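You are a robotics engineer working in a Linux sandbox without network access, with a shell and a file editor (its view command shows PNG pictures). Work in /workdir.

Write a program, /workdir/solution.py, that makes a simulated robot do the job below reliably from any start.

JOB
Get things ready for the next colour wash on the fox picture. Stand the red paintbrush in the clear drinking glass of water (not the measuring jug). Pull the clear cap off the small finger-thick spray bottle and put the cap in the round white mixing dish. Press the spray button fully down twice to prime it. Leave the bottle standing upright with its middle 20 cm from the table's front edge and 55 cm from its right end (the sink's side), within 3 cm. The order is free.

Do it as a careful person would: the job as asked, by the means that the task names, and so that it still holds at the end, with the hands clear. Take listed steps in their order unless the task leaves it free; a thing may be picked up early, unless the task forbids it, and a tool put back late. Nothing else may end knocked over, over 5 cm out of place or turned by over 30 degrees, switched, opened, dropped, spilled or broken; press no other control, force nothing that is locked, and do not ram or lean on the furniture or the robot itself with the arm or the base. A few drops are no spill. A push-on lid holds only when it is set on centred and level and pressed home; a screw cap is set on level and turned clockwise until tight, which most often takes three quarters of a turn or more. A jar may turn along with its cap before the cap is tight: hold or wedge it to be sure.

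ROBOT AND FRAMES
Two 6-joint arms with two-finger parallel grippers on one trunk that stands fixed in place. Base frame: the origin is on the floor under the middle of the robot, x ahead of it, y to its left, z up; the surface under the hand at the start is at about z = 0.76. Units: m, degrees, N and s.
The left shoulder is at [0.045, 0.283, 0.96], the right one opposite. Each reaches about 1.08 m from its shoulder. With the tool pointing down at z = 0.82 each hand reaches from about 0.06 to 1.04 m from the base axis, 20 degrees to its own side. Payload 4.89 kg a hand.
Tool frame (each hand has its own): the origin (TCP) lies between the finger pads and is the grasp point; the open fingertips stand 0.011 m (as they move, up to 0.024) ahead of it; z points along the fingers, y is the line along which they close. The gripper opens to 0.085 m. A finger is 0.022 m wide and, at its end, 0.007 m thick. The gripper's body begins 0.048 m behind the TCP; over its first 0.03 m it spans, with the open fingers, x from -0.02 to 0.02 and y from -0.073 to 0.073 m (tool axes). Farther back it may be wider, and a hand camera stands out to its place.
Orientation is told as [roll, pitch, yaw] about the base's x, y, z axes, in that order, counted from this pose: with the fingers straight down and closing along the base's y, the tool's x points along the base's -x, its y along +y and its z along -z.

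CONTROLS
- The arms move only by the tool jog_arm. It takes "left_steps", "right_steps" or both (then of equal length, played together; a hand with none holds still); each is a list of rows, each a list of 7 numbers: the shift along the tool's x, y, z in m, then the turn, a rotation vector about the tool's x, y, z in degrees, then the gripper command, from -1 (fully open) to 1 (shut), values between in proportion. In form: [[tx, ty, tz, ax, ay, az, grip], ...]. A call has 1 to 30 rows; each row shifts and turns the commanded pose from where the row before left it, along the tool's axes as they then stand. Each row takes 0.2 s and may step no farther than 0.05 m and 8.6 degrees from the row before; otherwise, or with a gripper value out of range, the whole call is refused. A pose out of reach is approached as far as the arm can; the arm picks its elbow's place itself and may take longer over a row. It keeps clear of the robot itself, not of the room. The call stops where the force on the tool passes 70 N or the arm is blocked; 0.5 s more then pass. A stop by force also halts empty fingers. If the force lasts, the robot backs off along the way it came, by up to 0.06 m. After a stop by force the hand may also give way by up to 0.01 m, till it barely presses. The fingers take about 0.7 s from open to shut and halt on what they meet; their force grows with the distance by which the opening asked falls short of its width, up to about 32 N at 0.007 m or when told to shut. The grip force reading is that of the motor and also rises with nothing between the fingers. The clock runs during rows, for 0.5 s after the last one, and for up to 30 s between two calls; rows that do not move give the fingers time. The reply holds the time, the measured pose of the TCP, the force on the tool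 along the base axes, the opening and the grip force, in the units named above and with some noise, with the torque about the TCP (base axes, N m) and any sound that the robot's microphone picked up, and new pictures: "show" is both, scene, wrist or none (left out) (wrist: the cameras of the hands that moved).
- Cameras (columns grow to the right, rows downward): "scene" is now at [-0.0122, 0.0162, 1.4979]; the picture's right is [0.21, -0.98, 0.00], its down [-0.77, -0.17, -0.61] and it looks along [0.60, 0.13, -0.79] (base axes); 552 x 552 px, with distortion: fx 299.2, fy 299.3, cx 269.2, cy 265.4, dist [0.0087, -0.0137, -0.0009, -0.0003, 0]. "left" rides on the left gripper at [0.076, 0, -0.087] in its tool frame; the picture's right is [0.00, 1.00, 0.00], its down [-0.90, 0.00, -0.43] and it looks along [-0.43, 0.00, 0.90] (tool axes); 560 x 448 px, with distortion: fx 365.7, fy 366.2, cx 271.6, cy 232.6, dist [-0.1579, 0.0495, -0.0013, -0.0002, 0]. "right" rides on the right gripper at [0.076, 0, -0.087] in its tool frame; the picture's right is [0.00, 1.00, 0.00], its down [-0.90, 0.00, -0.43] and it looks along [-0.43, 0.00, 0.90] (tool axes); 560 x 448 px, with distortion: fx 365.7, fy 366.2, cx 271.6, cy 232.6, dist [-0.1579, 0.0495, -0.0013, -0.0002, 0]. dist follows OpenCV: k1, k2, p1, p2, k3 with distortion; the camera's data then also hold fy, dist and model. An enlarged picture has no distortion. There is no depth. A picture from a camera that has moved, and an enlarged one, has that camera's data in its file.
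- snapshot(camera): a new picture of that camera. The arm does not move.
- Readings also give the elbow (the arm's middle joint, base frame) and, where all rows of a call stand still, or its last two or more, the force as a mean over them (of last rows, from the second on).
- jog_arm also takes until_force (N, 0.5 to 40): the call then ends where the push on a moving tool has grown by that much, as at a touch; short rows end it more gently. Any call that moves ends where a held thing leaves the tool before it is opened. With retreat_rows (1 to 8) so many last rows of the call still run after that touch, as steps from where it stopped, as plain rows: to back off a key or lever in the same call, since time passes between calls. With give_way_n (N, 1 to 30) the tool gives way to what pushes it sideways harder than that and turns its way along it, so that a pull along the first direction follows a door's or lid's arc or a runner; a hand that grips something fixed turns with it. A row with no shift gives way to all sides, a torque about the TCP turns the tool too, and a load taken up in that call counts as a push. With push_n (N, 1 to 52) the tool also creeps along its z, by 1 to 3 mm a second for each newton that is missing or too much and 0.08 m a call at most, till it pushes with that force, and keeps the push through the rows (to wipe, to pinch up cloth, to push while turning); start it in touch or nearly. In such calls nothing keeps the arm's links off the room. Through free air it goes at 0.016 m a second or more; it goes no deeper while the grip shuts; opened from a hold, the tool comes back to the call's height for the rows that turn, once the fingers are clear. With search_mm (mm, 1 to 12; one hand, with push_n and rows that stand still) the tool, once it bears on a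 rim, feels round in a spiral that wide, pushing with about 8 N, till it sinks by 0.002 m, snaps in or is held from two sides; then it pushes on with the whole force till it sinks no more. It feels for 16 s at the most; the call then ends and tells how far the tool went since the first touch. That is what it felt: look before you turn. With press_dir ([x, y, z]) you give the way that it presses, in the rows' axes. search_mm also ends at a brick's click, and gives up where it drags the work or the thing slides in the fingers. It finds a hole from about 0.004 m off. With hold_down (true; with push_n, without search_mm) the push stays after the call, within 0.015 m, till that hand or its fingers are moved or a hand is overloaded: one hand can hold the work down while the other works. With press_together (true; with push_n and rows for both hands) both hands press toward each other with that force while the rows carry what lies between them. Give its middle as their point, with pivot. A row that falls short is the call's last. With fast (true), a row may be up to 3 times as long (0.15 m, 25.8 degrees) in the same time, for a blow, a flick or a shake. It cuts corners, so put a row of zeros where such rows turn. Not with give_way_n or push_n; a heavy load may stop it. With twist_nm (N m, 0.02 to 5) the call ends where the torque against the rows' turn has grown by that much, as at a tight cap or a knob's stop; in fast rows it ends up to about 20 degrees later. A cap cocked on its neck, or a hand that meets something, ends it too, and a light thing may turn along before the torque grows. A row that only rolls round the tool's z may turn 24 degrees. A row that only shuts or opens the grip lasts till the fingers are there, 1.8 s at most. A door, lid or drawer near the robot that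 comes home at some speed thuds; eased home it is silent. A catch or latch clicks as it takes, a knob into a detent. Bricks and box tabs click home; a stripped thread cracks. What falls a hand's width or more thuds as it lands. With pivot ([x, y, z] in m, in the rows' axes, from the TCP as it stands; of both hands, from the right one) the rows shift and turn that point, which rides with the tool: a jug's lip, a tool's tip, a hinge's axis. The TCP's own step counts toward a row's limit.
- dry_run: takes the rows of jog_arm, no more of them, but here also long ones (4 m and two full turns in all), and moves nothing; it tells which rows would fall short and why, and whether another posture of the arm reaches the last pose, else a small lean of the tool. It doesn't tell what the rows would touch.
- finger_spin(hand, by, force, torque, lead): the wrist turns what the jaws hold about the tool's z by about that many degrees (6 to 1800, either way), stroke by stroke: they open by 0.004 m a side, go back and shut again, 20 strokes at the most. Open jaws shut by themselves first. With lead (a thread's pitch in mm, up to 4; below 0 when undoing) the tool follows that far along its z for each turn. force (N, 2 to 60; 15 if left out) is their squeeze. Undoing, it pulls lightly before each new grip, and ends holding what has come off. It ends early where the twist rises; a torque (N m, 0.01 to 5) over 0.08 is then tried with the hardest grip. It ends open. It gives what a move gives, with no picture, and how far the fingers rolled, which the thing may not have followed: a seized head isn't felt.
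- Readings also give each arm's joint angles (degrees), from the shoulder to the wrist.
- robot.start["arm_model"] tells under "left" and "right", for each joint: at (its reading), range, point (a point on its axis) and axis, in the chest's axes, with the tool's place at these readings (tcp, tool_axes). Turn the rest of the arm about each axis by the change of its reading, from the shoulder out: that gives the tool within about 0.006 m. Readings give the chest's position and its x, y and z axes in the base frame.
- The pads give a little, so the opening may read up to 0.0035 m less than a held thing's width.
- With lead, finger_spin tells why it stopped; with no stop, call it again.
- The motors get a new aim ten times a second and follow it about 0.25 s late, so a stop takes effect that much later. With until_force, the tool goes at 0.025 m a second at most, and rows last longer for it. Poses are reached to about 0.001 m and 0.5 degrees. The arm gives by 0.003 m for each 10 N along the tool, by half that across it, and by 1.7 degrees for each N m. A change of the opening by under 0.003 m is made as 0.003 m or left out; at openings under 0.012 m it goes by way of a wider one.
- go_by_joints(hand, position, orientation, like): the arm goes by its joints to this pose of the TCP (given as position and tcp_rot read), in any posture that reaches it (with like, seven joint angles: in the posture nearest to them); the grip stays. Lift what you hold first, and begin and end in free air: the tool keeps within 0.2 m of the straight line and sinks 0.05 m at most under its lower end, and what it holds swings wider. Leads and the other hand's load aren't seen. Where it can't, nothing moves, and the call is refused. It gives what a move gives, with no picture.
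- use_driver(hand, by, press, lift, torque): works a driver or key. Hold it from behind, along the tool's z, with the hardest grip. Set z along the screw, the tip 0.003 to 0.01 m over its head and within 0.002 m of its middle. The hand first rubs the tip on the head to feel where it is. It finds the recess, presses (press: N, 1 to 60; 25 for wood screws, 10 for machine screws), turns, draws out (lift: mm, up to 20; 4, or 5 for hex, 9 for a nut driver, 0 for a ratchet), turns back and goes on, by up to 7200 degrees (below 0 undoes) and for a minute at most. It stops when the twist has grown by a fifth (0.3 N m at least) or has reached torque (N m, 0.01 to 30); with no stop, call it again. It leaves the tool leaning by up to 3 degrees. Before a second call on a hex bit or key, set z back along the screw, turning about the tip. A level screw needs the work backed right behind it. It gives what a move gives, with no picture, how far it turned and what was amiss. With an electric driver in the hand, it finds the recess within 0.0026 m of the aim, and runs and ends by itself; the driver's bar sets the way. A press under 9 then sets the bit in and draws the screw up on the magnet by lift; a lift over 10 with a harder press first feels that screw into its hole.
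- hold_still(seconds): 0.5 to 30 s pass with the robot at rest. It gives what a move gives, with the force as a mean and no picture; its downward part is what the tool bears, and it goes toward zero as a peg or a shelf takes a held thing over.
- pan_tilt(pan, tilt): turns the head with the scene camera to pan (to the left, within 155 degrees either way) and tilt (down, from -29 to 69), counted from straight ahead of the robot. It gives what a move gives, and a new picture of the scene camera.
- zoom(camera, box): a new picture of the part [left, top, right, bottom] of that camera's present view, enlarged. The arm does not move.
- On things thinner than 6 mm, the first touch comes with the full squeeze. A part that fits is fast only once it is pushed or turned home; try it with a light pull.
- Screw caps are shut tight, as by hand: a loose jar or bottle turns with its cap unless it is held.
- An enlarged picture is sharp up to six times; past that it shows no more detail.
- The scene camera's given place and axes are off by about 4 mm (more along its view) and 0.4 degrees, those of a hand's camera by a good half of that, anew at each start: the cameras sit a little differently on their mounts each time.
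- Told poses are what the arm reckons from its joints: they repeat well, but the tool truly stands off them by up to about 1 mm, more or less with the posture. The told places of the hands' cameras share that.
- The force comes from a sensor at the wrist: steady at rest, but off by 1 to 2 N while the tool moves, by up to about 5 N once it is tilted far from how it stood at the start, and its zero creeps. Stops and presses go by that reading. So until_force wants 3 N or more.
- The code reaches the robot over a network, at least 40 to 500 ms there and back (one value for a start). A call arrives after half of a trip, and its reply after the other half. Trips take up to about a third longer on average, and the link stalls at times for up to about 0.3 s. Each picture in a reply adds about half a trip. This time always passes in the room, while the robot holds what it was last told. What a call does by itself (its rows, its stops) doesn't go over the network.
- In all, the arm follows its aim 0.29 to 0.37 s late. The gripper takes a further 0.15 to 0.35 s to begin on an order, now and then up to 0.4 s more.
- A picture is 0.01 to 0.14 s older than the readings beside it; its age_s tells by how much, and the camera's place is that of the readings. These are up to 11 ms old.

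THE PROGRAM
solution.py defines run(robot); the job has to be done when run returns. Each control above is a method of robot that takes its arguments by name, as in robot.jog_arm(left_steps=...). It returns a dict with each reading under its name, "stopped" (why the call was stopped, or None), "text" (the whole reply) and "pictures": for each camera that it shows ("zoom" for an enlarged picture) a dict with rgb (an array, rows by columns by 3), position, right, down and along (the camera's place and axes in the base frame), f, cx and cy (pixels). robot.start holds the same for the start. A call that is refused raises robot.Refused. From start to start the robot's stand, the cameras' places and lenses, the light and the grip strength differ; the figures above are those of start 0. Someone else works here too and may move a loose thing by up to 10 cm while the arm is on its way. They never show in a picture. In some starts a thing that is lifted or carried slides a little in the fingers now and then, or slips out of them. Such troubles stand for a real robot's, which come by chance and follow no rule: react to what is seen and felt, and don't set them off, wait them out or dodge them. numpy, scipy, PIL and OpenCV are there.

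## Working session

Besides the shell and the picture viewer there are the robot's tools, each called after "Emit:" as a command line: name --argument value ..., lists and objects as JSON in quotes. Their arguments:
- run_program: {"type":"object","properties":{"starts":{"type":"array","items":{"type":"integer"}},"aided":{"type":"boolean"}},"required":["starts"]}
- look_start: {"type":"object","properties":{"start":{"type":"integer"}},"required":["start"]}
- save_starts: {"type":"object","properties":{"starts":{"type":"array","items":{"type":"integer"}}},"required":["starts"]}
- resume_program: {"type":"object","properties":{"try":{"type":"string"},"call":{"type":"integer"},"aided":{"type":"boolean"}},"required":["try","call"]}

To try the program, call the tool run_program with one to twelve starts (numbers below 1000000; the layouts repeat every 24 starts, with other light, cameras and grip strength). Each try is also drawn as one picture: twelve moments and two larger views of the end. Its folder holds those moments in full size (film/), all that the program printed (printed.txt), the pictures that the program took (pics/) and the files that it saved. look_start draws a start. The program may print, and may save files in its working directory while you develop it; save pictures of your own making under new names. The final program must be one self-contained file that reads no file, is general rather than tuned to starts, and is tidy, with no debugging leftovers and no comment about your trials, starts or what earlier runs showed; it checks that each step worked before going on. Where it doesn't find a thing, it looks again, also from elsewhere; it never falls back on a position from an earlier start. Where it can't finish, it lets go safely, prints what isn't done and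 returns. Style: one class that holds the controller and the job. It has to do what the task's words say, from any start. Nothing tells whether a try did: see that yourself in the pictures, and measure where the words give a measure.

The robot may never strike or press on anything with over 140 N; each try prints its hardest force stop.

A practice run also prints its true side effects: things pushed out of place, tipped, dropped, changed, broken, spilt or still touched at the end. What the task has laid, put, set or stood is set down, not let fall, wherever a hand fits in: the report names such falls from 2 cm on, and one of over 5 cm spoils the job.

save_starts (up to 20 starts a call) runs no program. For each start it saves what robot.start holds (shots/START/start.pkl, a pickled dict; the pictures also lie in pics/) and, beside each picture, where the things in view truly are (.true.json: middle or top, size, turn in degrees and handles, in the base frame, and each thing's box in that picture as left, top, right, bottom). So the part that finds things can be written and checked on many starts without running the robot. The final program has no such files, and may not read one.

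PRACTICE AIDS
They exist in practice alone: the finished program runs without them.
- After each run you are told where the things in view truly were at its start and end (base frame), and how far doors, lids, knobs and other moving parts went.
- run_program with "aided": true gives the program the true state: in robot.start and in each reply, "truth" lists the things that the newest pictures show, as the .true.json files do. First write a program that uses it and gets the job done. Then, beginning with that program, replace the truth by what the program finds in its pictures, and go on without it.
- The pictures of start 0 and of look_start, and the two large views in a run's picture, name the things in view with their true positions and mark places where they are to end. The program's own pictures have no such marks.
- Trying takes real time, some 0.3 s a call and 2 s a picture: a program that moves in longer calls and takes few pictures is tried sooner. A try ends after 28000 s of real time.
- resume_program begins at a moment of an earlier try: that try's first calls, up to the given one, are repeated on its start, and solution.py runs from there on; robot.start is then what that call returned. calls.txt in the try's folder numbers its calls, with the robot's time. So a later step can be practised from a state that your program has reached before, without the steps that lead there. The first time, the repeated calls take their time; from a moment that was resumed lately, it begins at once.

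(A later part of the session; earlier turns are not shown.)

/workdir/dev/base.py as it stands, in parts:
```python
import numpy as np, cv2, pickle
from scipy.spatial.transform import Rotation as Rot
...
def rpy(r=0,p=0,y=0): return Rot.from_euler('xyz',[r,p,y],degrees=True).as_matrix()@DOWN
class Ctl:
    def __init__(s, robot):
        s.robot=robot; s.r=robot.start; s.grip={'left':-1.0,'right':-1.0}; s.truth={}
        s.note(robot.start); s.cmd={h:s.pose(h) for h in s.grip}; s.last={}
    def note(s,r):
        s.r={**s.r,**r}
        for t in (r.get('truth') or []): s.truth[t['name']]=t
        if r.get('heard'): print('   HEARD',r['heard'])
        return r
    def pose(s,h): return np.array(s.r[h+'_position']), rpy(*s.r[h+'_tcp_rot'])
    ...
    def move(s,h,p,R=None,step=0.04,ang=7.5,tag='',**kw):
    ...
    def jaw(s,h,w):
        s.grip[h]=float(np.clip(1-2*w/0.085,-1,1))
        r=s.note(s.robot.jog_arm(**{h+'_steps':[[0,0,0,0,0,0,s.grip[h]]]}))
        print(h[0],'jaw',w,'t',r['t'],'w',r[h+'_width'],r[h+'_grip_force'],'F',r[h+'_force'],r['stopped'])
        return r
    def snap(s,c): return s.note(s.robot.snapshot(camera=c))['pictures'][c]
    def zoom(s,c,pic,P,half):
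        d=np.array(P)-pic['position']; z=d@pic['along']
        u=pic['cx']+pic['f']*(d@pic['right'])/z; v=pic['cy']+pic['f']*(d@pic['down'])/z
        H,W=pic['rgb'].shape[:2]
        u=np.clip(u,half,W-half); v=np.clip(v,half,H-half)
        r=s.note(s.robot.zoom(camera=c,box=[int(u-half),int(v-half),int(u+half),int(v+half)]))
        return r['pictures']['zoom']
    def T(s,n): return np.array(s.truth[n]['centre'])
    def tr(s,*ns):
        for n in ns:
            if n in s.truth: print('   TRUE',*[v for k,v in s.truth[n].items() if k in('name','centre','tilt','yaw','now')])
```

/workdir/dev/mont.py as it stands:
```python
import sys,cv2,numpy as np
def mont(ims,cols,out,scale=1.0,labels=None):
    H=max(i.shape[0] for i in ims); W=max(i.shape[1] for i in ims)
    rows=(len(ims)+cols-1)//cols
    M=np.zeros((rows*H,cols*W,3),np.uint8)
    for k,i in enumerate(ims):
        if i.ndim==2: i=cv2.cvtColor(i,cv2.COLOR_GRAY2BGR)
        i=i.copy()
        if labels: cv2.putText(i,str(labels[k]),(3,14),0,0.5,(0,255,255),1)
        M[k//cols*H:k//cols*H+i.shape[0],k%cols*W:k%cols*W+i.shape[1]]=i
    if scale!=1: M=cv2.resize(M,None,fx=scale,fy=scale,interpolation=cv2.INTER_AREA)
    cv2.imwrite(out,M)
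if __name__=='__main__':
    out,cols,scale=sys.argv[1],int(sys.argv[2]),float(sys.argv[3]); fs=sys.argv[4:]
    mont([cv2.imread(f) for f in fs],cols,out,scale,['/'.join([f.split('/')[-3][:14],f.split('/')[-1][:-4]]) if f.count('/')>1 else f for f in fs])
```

```bash
cd /workdir; for s in 2 6 8 ; do echo == $s; grep -E "pull|HEARD|TRUE spray|TRUE small|r cap" runs/009_start$s/printed.txt | head -14 | cut -c1-130; done; for s in 3 4 5 7 9; do echo == $s; grep -E "pull" runs/009_start$s/printed.txt | sed 's/.*F/F/' | tr '\n' ' '; echo; done
```

```text
== 2
   TRUE small spray bottle [0.772, -0.082, 0.798] -90.0 0
   TRUE small spray bottle [0.772, -0.082, 0.798] -90.0 0
   TRUE small spray bottle [0.42, -0.051, 0.816] -90.0 0
r pull t 26.6 at [ 0.4199 -0.0507  0.8521] err [-0.1 -0.7 -2.6] F [0.4, -4.5, -5.0] w 0.0192 21.3 
r pull t 27.8 at [ 0.4197 -0.0511  0.8546] err [-0.3 -1.1 -5.1] F [1.5, -2.8, -12.9] w 0.0192 21.4 
   HEARD pop
r pull t 28.9 at [ 0.4203 -0.0498  0.865 ] err [0.3 0.2 0.3] F [0.3, -1.8, -0.5] w 0.0192 20.8 
r pull t 30.0 at [ 0.4199 -0.0496  0.869 ] err [-0.1  0.4 -0.7] F [0.1, -2.9, -1.0] w 0.0192 22.0 
r pull t 31.1 at [ 0.4201 -0.0496  0.8746] err [ 0.1  0.4 -0.1] F [-0.4, -0.8, -0.5] w 0.0192 20.6 
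r cap t 35.2 at [ 0.6154 -0.2379  0.876 ] err [-134.6  132.1   16. ] F [0.3, 0.2, -0.1] w 0.0168 0.0 stopped in row 10 (right hand
   TRUE spray bottle cap [0.576, -0.226, 0.77] -88.0 90
   TRUE spray bottle cap [0.576, -0.226, 0.77] -88.0 90
   HEARD click
   HEARD click
== 6
   TRUE small spray bottle [0.772, -0.032, 0.798] -90.0 0
   TRUE small spray bottle [0.772, -0.032, 0.798] -90.0 0
   TRUE small spray bottle [0.418, -0.001, 0.817] -90.0 0
r pull t 26.9 at [ 0.4201 -0.0019  0.8521] err [ 0.1 -1.9 -2.3] F [1.9, -5.5, -4.7] w 0.0192 18.5 
r pull t 28.2 at [ 0.42   -0.0022  0.8543] err [ 0.  -2.2 -5.1] F [3.6, -4.6, -10.6] w 0.0192 18.3 
   HEARD pop
r pull t 29.4 at [ 4.194e-01 -8.000e-04  8.636e-01] err [-0.6 -0.8 -0.8] F [0.0, -3.3, -0.7] w 0.0192 18.9 
r pull t 30.5 at [ 0.4193 -0.0009  0.8685] err [-0.7 -0.9 -0.9] F [0.8, -3.4, -1.4] w 0.0192 18.4 
r pull t 31.7 at [ 4.199e-01 -1.000e-04  8.740e-01] err [-0.1 -0.1 -0.4] F [0.8, 0.0, -0.2] w 0.0192 18.0 
r cap t 37.0 at [ 0.7495 -0.3201  0.8603] err [-0.5 -0.1  0.3] F [0.0, -0.4, 0.6] w 0.0192 18.6 
   TRUE spray bottle cap [0.749, -0.32, 0.848] -90.0 0
   TRUE spray bottle cap [0.749, -0.32, 0.777] -90.0 0
   HEARD click
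   HEARD click
== 8
   TRUE small spray bottle [0.772, -0.082, 0.798] -90.0 0
   TRUE small spray bottle [0.772, -0.082, 0.798] -90.0 0
   TRUE small spray bottle [0.419, -0.05, 0.816] -90.0 0
r pull t 25.9 at [ 0.4196 -0.0511  0.8526] err [-0.4 -1.1 -2.3] F [-1.2, -1.3, -6.2] w 0.0192 17.1 
r pull t 27.0 at [ 0.4192 -0.0512  0.8555] err [-0.8 -1.2 -4.4] F [0.1, -0.8, -13.7] w 0.0192 17.1 
r pull t 28.1 at [ 0.4194 -0.0512  0.8581] err [-0.6 -1.2 -6.8] F [0.0, -1.1, -20.5] w 0.0192 17.3 
   HEARD pop
r pull t 29.4 at [ 0.4199 -0.0506  0.87  ] err [-0.1 -0.6  0.1] F [0.5, 0.0, -0.3] w 0.0192 17.8 
r pull t 30.5 at [ 0.4202 -0.0504  0.8752] err [ 0.2 -0.4  0.3] F [0.8, -0.3, -0.3] w 0.0192 17.6 
r cap t 35.8 at [ 0.7503 -0.3702  0.8591] err [ 0.3 -0.2 -0.9] F [0.0, -0.1, -0.3] w 0.0192 17.9 
   TRUE spray bottle cap [0.75, -0.37, 0.846] -90.0 0
   TRUE spray bottle cap [0.75, -0.369, 0.777] -90.0 0
   HEARD click
   HEARD click
== 3
F [0.3, -2.4, -4.9] w 0.0192 17.6  F [0.4, -1.8, -12.5] w 0.0192 18.3  F [0.4, 0.3, 1.1] w 0.0192 17.6  F [0.2, 0.2, 0.2] w 0.0192 17.3  F [0.0, 0.9, 0.4] w 0.0192 17.6  
== 4
F [1.8, 0.0, -6.8] w 0.0192 18.1  F [2.1, 0.1, -14.1] w 0.0192 18.0  F [0.0, -0.1, -0.2] w 0.0192 17.5  F [0.1, -0.1, -0.4] w 0.0192 18.2  F [-0.1, 0.1, -0.5] w 0.0192 18.6  
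== 5
F [1.7, -2.2, -5.1] w 0.0192 17.8  F [3.4, -2.1, -13.2] w 0.0192 18.0  F [-0.2, -1.2, -0.5] w 0.0192 18.2  F [-0.2, 0.1, -0.3] w 0.0192 17.7  F [-0.2, 0.0, -0.1] w 0.0192 17.9  
== 7
F [2.5, -0.2, -6.4] w 0.0191 17.5  F [4.0, -1.7, -12.0] w 0.0191 17.6  F [5.9, -0.5, -18.0] w 0.0191 17.5  F [-0.4, 0.2, 0.1] w 0.0191 17.9  F [0.0, 0.0, -0.6] w 0.0191 18.1  
== 9
F [0.4, -0.5, -2.2] w 0.0192 16.6  F [1.1, -0.7, -8.3] w 0.0192 16.4  F [1.6, 1.3, -16.3] w 0.0192 16.4  F [-0.4, 0.6, 0.1] w 0.0192 17.0  F [0.0, -0.4, -0.4] w 0.0192 17.3  
```

```bash
cd /workdir; ls runs/009_start2/pics/*.png | xargs -n1 basename | tr '\n' ' '; grep -A3 "r cap" runs/009_start2/printed.txt | cut -c1-250;  python3 dev/mont.py tmp/m.png 3 1 $(ls runs/009_start2/pics/*right.png | tail -3)
```

```text
000_left.png 000_right.png 000_scene.png 003_right.png 006_right.png 012_right.png 028_right.png 035_right.png 069_left.png 071_left.png 076_left.png 078_left.png 082_left.png 083_zoom.png 087_left.png 089_left.png 093_left.png r cap t 35.2 at [ 0.6154 -0.2379  0.876 ] err [-134.6  132.1   16. ] F [0.3, 0.2, -0.1] w 0.0168 0.0 stopped in row 10 (right hand): the held thing left the tool; the commanded pose is now th
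   TRUE mixing dish [0.75, -0.37, 0.769] -90.0 0
   TRUE spray bottle cap [0.576, -0.226, 0.77] -88.0 90
r  t 38.1 at [ 0.7495 -0.3702  0.8097] err [-0.5 -0.2 -0.3] F [-0.1, 0.4, 0.2] w 0.0168 0.0 
```

View /workdir/tmp/m.png

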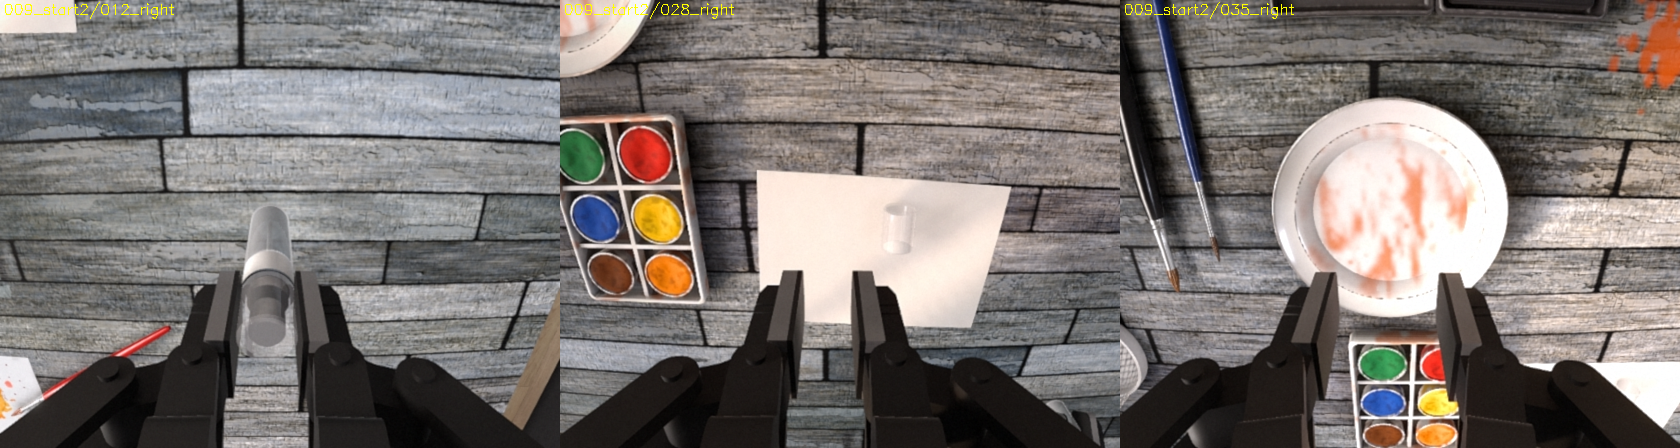

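```bash
cd /workdir; df -h . | tail -1; python3 - <<'E'
s=open('dev/base.py').read()
s=s.replace("import numpy as np, cv2, pickle","import numpy as np, cv2, pickle, builtins\nLOG=open('log.txt','w')\ndef print(*a): builtins.print(*a,file=LOG,flush=True)\nsay=builtins.print")
s=s.replace("s.note(robot.start); s.cmd","s.meta=[]; s.note(robot.start); s.cmd")
s=s.replace("    def snap(s,c): return s.note(s.robot.snapshot(camera=c))['pictures'][c]",
"""    def keep(s,tag,c,p):
        name='d%03d_%s.png'%(len(s.meta),tag); cv2.imwrite(name,p['rgb'][...,::-1])
        s.meta.append(dict(tag=tag,cam=c,file=name,pic={k:v for k,v in p.items() if k!='rgb'},truth=dict(s.truth),fresh=[t['name'] for t in s.r.get('truth') or []],poses={h:s.pose(h) for h in s.grip},width={h:s.r[h+'_width'] for h in s.grip}))
        pickle.dump(s.meta,open('meta.pkl','wb')); return p
    def snap(s,c,tag='x'): return s.keep(tag,c,s.note(s.robot.snapshot(camera=c))['pictures'][c])
    def box(s,c,b,tag): return s.keep(tag,c,s.note(s.robot.zoom(camera=c,box=[int(v) for v in b]))['pictures']['zoom'])""")
s=s.replace("def zoom(s,c,pic,P,half):","def zoom(s,c,pic,P,half,tag='z'):").replace("        return r['pictures']['zoom']","        return s.keep(tag,c,r['pictures']['zoom'])")
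open('dev/base.py','w').write(s)
E
cat dev/base.py > solution.py; cat >> solution.py <<'E'
def run(robot):
    c=Ctl(robot); T=c.T; tr=c.tr
    names=['small spray bottle','water glass','red paintbrush','mixing dish']
    known={}
    def watch(where):
        for n in names:
            if n in c.truth:
                if n in known and np.linalg.norm(T(n)-known[n])>0.006: say('MOVED',n,known[n],T(n),where,c.r['t'])
                known[n]=T(n)
    def snap(h,tag):
        p=c.snap(h,tag); watch(tag); return p
    watch('start')
    dy=c.truth['table front']['top'][1]-0.15
    R=rpy(0,0,90)
    c.move('left',[0.5,0.45,1.15],rpy())
    for k,(x,y,pitch) in enumerate([(0.42,-0.58,15),(0.48,-0.52,15)]):
        c.move('right',[x,y,1.10],rpy(0,pitch,90)); snap('right','survey')
    p=c.keep('scene','scene',c.note(robot.pan_tilt(pan=0,tilt=50))['pictures']['scene'])
    half=552*p['f']/1200/2
    for x,y in [(0.78,-0.45),(0.78,-0.12),(0.78,0.2),(0.45,-0.3),(0.45,0.0),(0.45,0.3)]:
        c.zoom('scene',p,[x,y,0.79],half,'tile'); watch('tile')
    for x,y in [(0.72,-0.45),(0.72,-0.25),(0.68,-0.07),(0.45,-0.2)]:
        c.move('right',[x,y,1.08],R); snap('right','survey')
    B=T('small spray bottle'); G=T('water glass')
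    goal=np.array([0.42,dy])
    c.jaw('right',0.06)
    c.move('right',[B[0]-0.08,B[1],0.95],rpy()); snap('right','bottle'); B=T('small spray bottle')
    c.move('right',[B[0],B[1],0.93],R); snap('right','bottle'); B=T('small spray bottle')
    c.move('right',[B[0],B[1],0.885],R,step=0.02); snap('right','bottle'); B=T('small spray bottle')
    c.move('right',[B[0],B[1],0.85],R,step=0.02)
    c.jaw('right',0.017)
    c.move('right',[B[0],B[1],0.868],R,step=0.01)
    r=c.move('right',[*goal,0.868],R,step=0.02,tag='carry')
    names.remove('small spray bottle')
    snap('right','heldbottle'); tr('small spray bottle')
    off=T('small spray bottle')-c.pose('right')[0]
    if np.linalg.norm(off-[0,0,-0.052])>0.003: say('BOTTLE',off.round(3),c.truth['small spray bottle']['tilt'],r['stopped'],r['t'])
    if c.r['right_width']>0.018:
        c.move('right',[*goal,0.845],R,step=0.003,until_force=3)
        c.jaw('right',0.05)
        c.move('right',[*goal,0.885],R); snap('right','bottle'); goal=T('small spray bottle')[:2]
        L=rpy(0,-45,-90)
        c.jaw('left',0.06)
        H=np.array([*goal,0.797])
        c.move('left',H-0.08*L[:,2],L)
        c.move('left',H,L,step=0.02)
        c.jaw('left',0.0)
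        snap('right','gripped'); goal=T('small spray bottle')[:2]
        c.move('right',[*goal,0.85],R,step=0.02)
        c.jaw('right',0.017)
        c.move('right',[*goal,0.885],R,step=0.002,tag='pull')
        snap('right','pulled')
        D=T('mixing dish')[:2] if 'mixing dish' in c.truth else np.array([0.75,dy-0.32])
        r=c.move('right',[*D,0.84],R,step=0.02,tag='cap')
        snap('right','heldcap'); D=T('mixing dish')[:2] if 'mixing dish' in c.truth else D
        off=T('spray bottle cap')-c.pose('right')[0]
        if np.linalg.norm(off-[0,0,-0.013])>0.003: say('CAP',off.round(3),c.truth['spray bottle cap']['tilt'],r['stopped'],r['t'])
        if c.r['right_width']>0.018:
            c.move('right',[*D,0.80],R,step=0.02)
            c.move('right',[*D,0.78],R,step=0.002,until_force=3)
            c.jaw('right',0.05)
            c.move('right',[*D,0.84],R,step=0.02)
            p=snap('right','capindish'); c.zoom('right',p,[*D,0.777],100,'capindishz')
        c.move('right',[*goal,0.92],R)
        snap('right','uncapped')
        c.jaw('right',0.0)
        c.move('right',[*goal,0.878],R,step=0.02)
        for n in range(2):
            c.move('right',[*goal,0.849],R,step=0.002,tag='press')
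            if n: snap('right','pressed'); say('button',c.truth['spray button']['now'],c.r['right_force'][2])
            c.move('right',[*goal,0.878],R,step=0.005)
        c.move('right',[*goal,0.95],R)
        c.jaw('left',0.06)
        c.move('left',H-0.1*L[:,2],L,step=0.02)
    else:
        c.move('right',[*c.pose('right')[0][:2],0.95],R); snap('right','dropped'); tr('small spray bottle')
    c.move('right',[0.5,-0.4,1.1],R)
    G=T('water glass')
    c.move('left',[0.5,0.15+dy,1.0],rpy(0,0,30)); snap('left','brush')
    c.move('left',[G[0]-0.08,G[1],1.02],rpy(0,0,0)); snap('left','glass')
    P=T('red paintbrush'); az=c.truth['red paintbrush']['yaw']+90
    c.jaw('left',0.035)
    for z in (0.12,0.04,None):
        P=T('red paintbrush'); az=c.truth['red paintbrush']['yaw']+90
        b=np.array([np.cos(np.radians(az)),np.sin(np.radians(az)),0])
        L=rpy(0,0,az); tcp=P-0.04*b; tcp[2]=0.7845
        if z: c.move('left',tcp+[0,0,z],L); snap('left','brush')
    names.remove('red paintbrush')
    c.jaw('left',0.02)
    c.move('left',tcp,L,step=0.01,until_force=5)
    c.jaw('left',0.0)
    p0,L0=c.pose('left'); tip=L0.T@(P+0.092*b-p0); mid=L0.T@(P-p0)
    def held(tag,r):
        snap('left',tag); p,Q=c.pose('left'); off=Q.T@(T('red paintbrush')-p)-mid
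        if np.linalg.norm(off)>0.003: say('BRUSH',tag,off.round(3),T('red paintbrush'),c.truth['red paintbrush']['tilt'],r['stopped'],r['t'])
        return c.r['left_width']>0.003
    c.move('left',tcp+[0,0,0.05],L,step=0.01)
    r=c.move('left',[0.56,G[1]+0.05,0.96],rpy(0,72,105),tag='carry')
    if not held('heldbrush',r): return
    Lg=rpy(0,72,105); G=T('water glass')
    over=np.array([G[0],G[1]+0.008,0.90])-Lg@tip
    c.move('left',[0.6,over[1],over[2]],Lg)
    r=c.move('left',over,Lg,tag='carry')
    if not held('heldbrush',r): return
    c.zoom('scene',c.meta[2]['pic']|{'rgb':np.zeros((552,552))},T('water glass')+[0,0,0.08],half,'overglass'); watch('over'); G=T('water glass')
    over=np.array([G[0],G[1]+0.008,0.90])-Lg@tip
    c.move('left',over,Lg)
    c.move('left',over-[0,0,0.10],Lg,step=0.02)
    c.move('left',over-[0,0,0.127],Lg,step=0.003,until_force=3)
    c.jaw('left',0.03)
    c.move('left',c.cmd['left'][0]-0.08*Lg[:,2]+[0,0,0.03],Lg,step=0.02)
    snap('left','inglass')
    c.zoom('scene',c.meta[2]['pic']|{'rgb':np.zeros((552,552))},T('water glass')+[0,0,0.08],half,'inglassz')
    for pan in (-70,70): c.keep('room','scene',c.note(robot.pan_tilt(pan=pan,tilt=25))['pictures']['scene'])
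E
```

```text
/dev/vda        252G  1.6G   80G   2% /
```

Emit:
run_program --starts '[6]' --aided true

```text
start 6: the program ran to its end; ended at 136 s after 94 calls; force stops 0; side effects: none; picture: runs/010_start6/film.png
truly, at the start (base frame, m): red paintbrush middle [0.563, 0.133, 0.764], turned -57.0 degrees; water glass middle [0.79, 0.061, 0.817], turned -90.0 degrees; small spray bottle middle [0.772, -0.032, 0.798], turned -90.0 degrees; table front top [0.345, 0.15, 0.76], turned -90.0 degrees; blank card middle [0.585, -0.15, 0.76], turned -93.0 degrees; clear ruler middle [0.612, 0.355, 0.761], turned -60.0 degrees; dark red felt pen middle [0.674, 0.304, 0.764], turned -146.0 degrees; dark red pen cap middle [0.635, 0.362, 0.764], turned -146.0 degrees; painted fox card middle [0.68, 0.17, 0.76], turned -92.0 degrees
truly, at the end (base frame, m): red paintbrush middle [0.796, 0.042, 0.852], turned 13.0 degrees; water glass middle [0.79, 0.061, 0.817], turned -90.0 degrees; fineliner middle [0.787, 0.128, 0.765], turned 150.0 degrees; fineliner cap middle [0.813, 0.17, 0.765], turned 150.0 degrees; eraser middle [0.811, 0.206, 0.765], turned -52.0 degrees; orange pen cap middle [0.765, 0.212, 0.764], turned 28.0 degrees; painted fox card middle [0.68, 0.17, 0.76], turned -92.0 degrees; orange felt pen middle [0.732, 0.274, 0.764], turned 28.0 degrees; black felt pen middle [0.906, 0.255, 0.766], turned 128.0 degrees; brown felt pen middle [0.9, 0.263, 0.766], turned 128.0 degrees; ochre felt pen middle [0.893, 0.272, 0.766], turned 128.0 degrees; yellow felt pen middle [0.886, 0.28, 0.766], turned 128.0 degrees; lime felt pen middle [0.88, 0.289, 0.766], turned 128.0 degrees; pine green felt pen middle [0.873, 0.297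, 0.766], turned 128.0 degrees; leaf green felt pen middle [0.866, 0.306, 0.766], turned 128.0 degrees; dark red felt pen middle [0.674, 0.304, 0.764], turned -146.0 degrees
truly, parts that move: fan rotor turns from 0 (shut) to 360 (open) degrees: 0 at the start, 0 to 0 on the way, 0 at the end; spray button slides from 0 (shut) to 5 (open) mm: -0 at the start, -0 to 5 on the way, -0 at the end
button 0.005 34.3
```

```bash
cd /workdir; ls runs/010_start6 | tr '\n' ' '; python3 dev/mont.py tmp/m.png 5 0.6 $(ls runs/010_start6/d0*.png | head -13) $(ls runs/010_start6/d0*room.png)
```

```text
calls.txt d000_survey.png d001_survey.png d002_scene.png d003_tile.png d004_tile.png d005_tile.png d006_tile.png d007_tile.png d008_tile.png d009_survey.png d010_survey.png d011_survey.png d012_survey.png d013_bottle.png d014_bottle.png d015_bottle.png d016_heldbottle.png d017_bottle.png d018_gripped.png d019_pulled.png d020_heldcap.png d021_capindish.png d022_capindishz.png d023_uncapped.png d024_pressed.png d025_brush.png d026_glass.png d027_brush.png d028_brush.png d029_heldbrush.png d030_heldbrush.png d031_overglass.png d032_inglass.png d033_inglassz.png d034_room.png d035_room.png film film.png log.txt meta.pkl pics printed.txt solution.py 
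```

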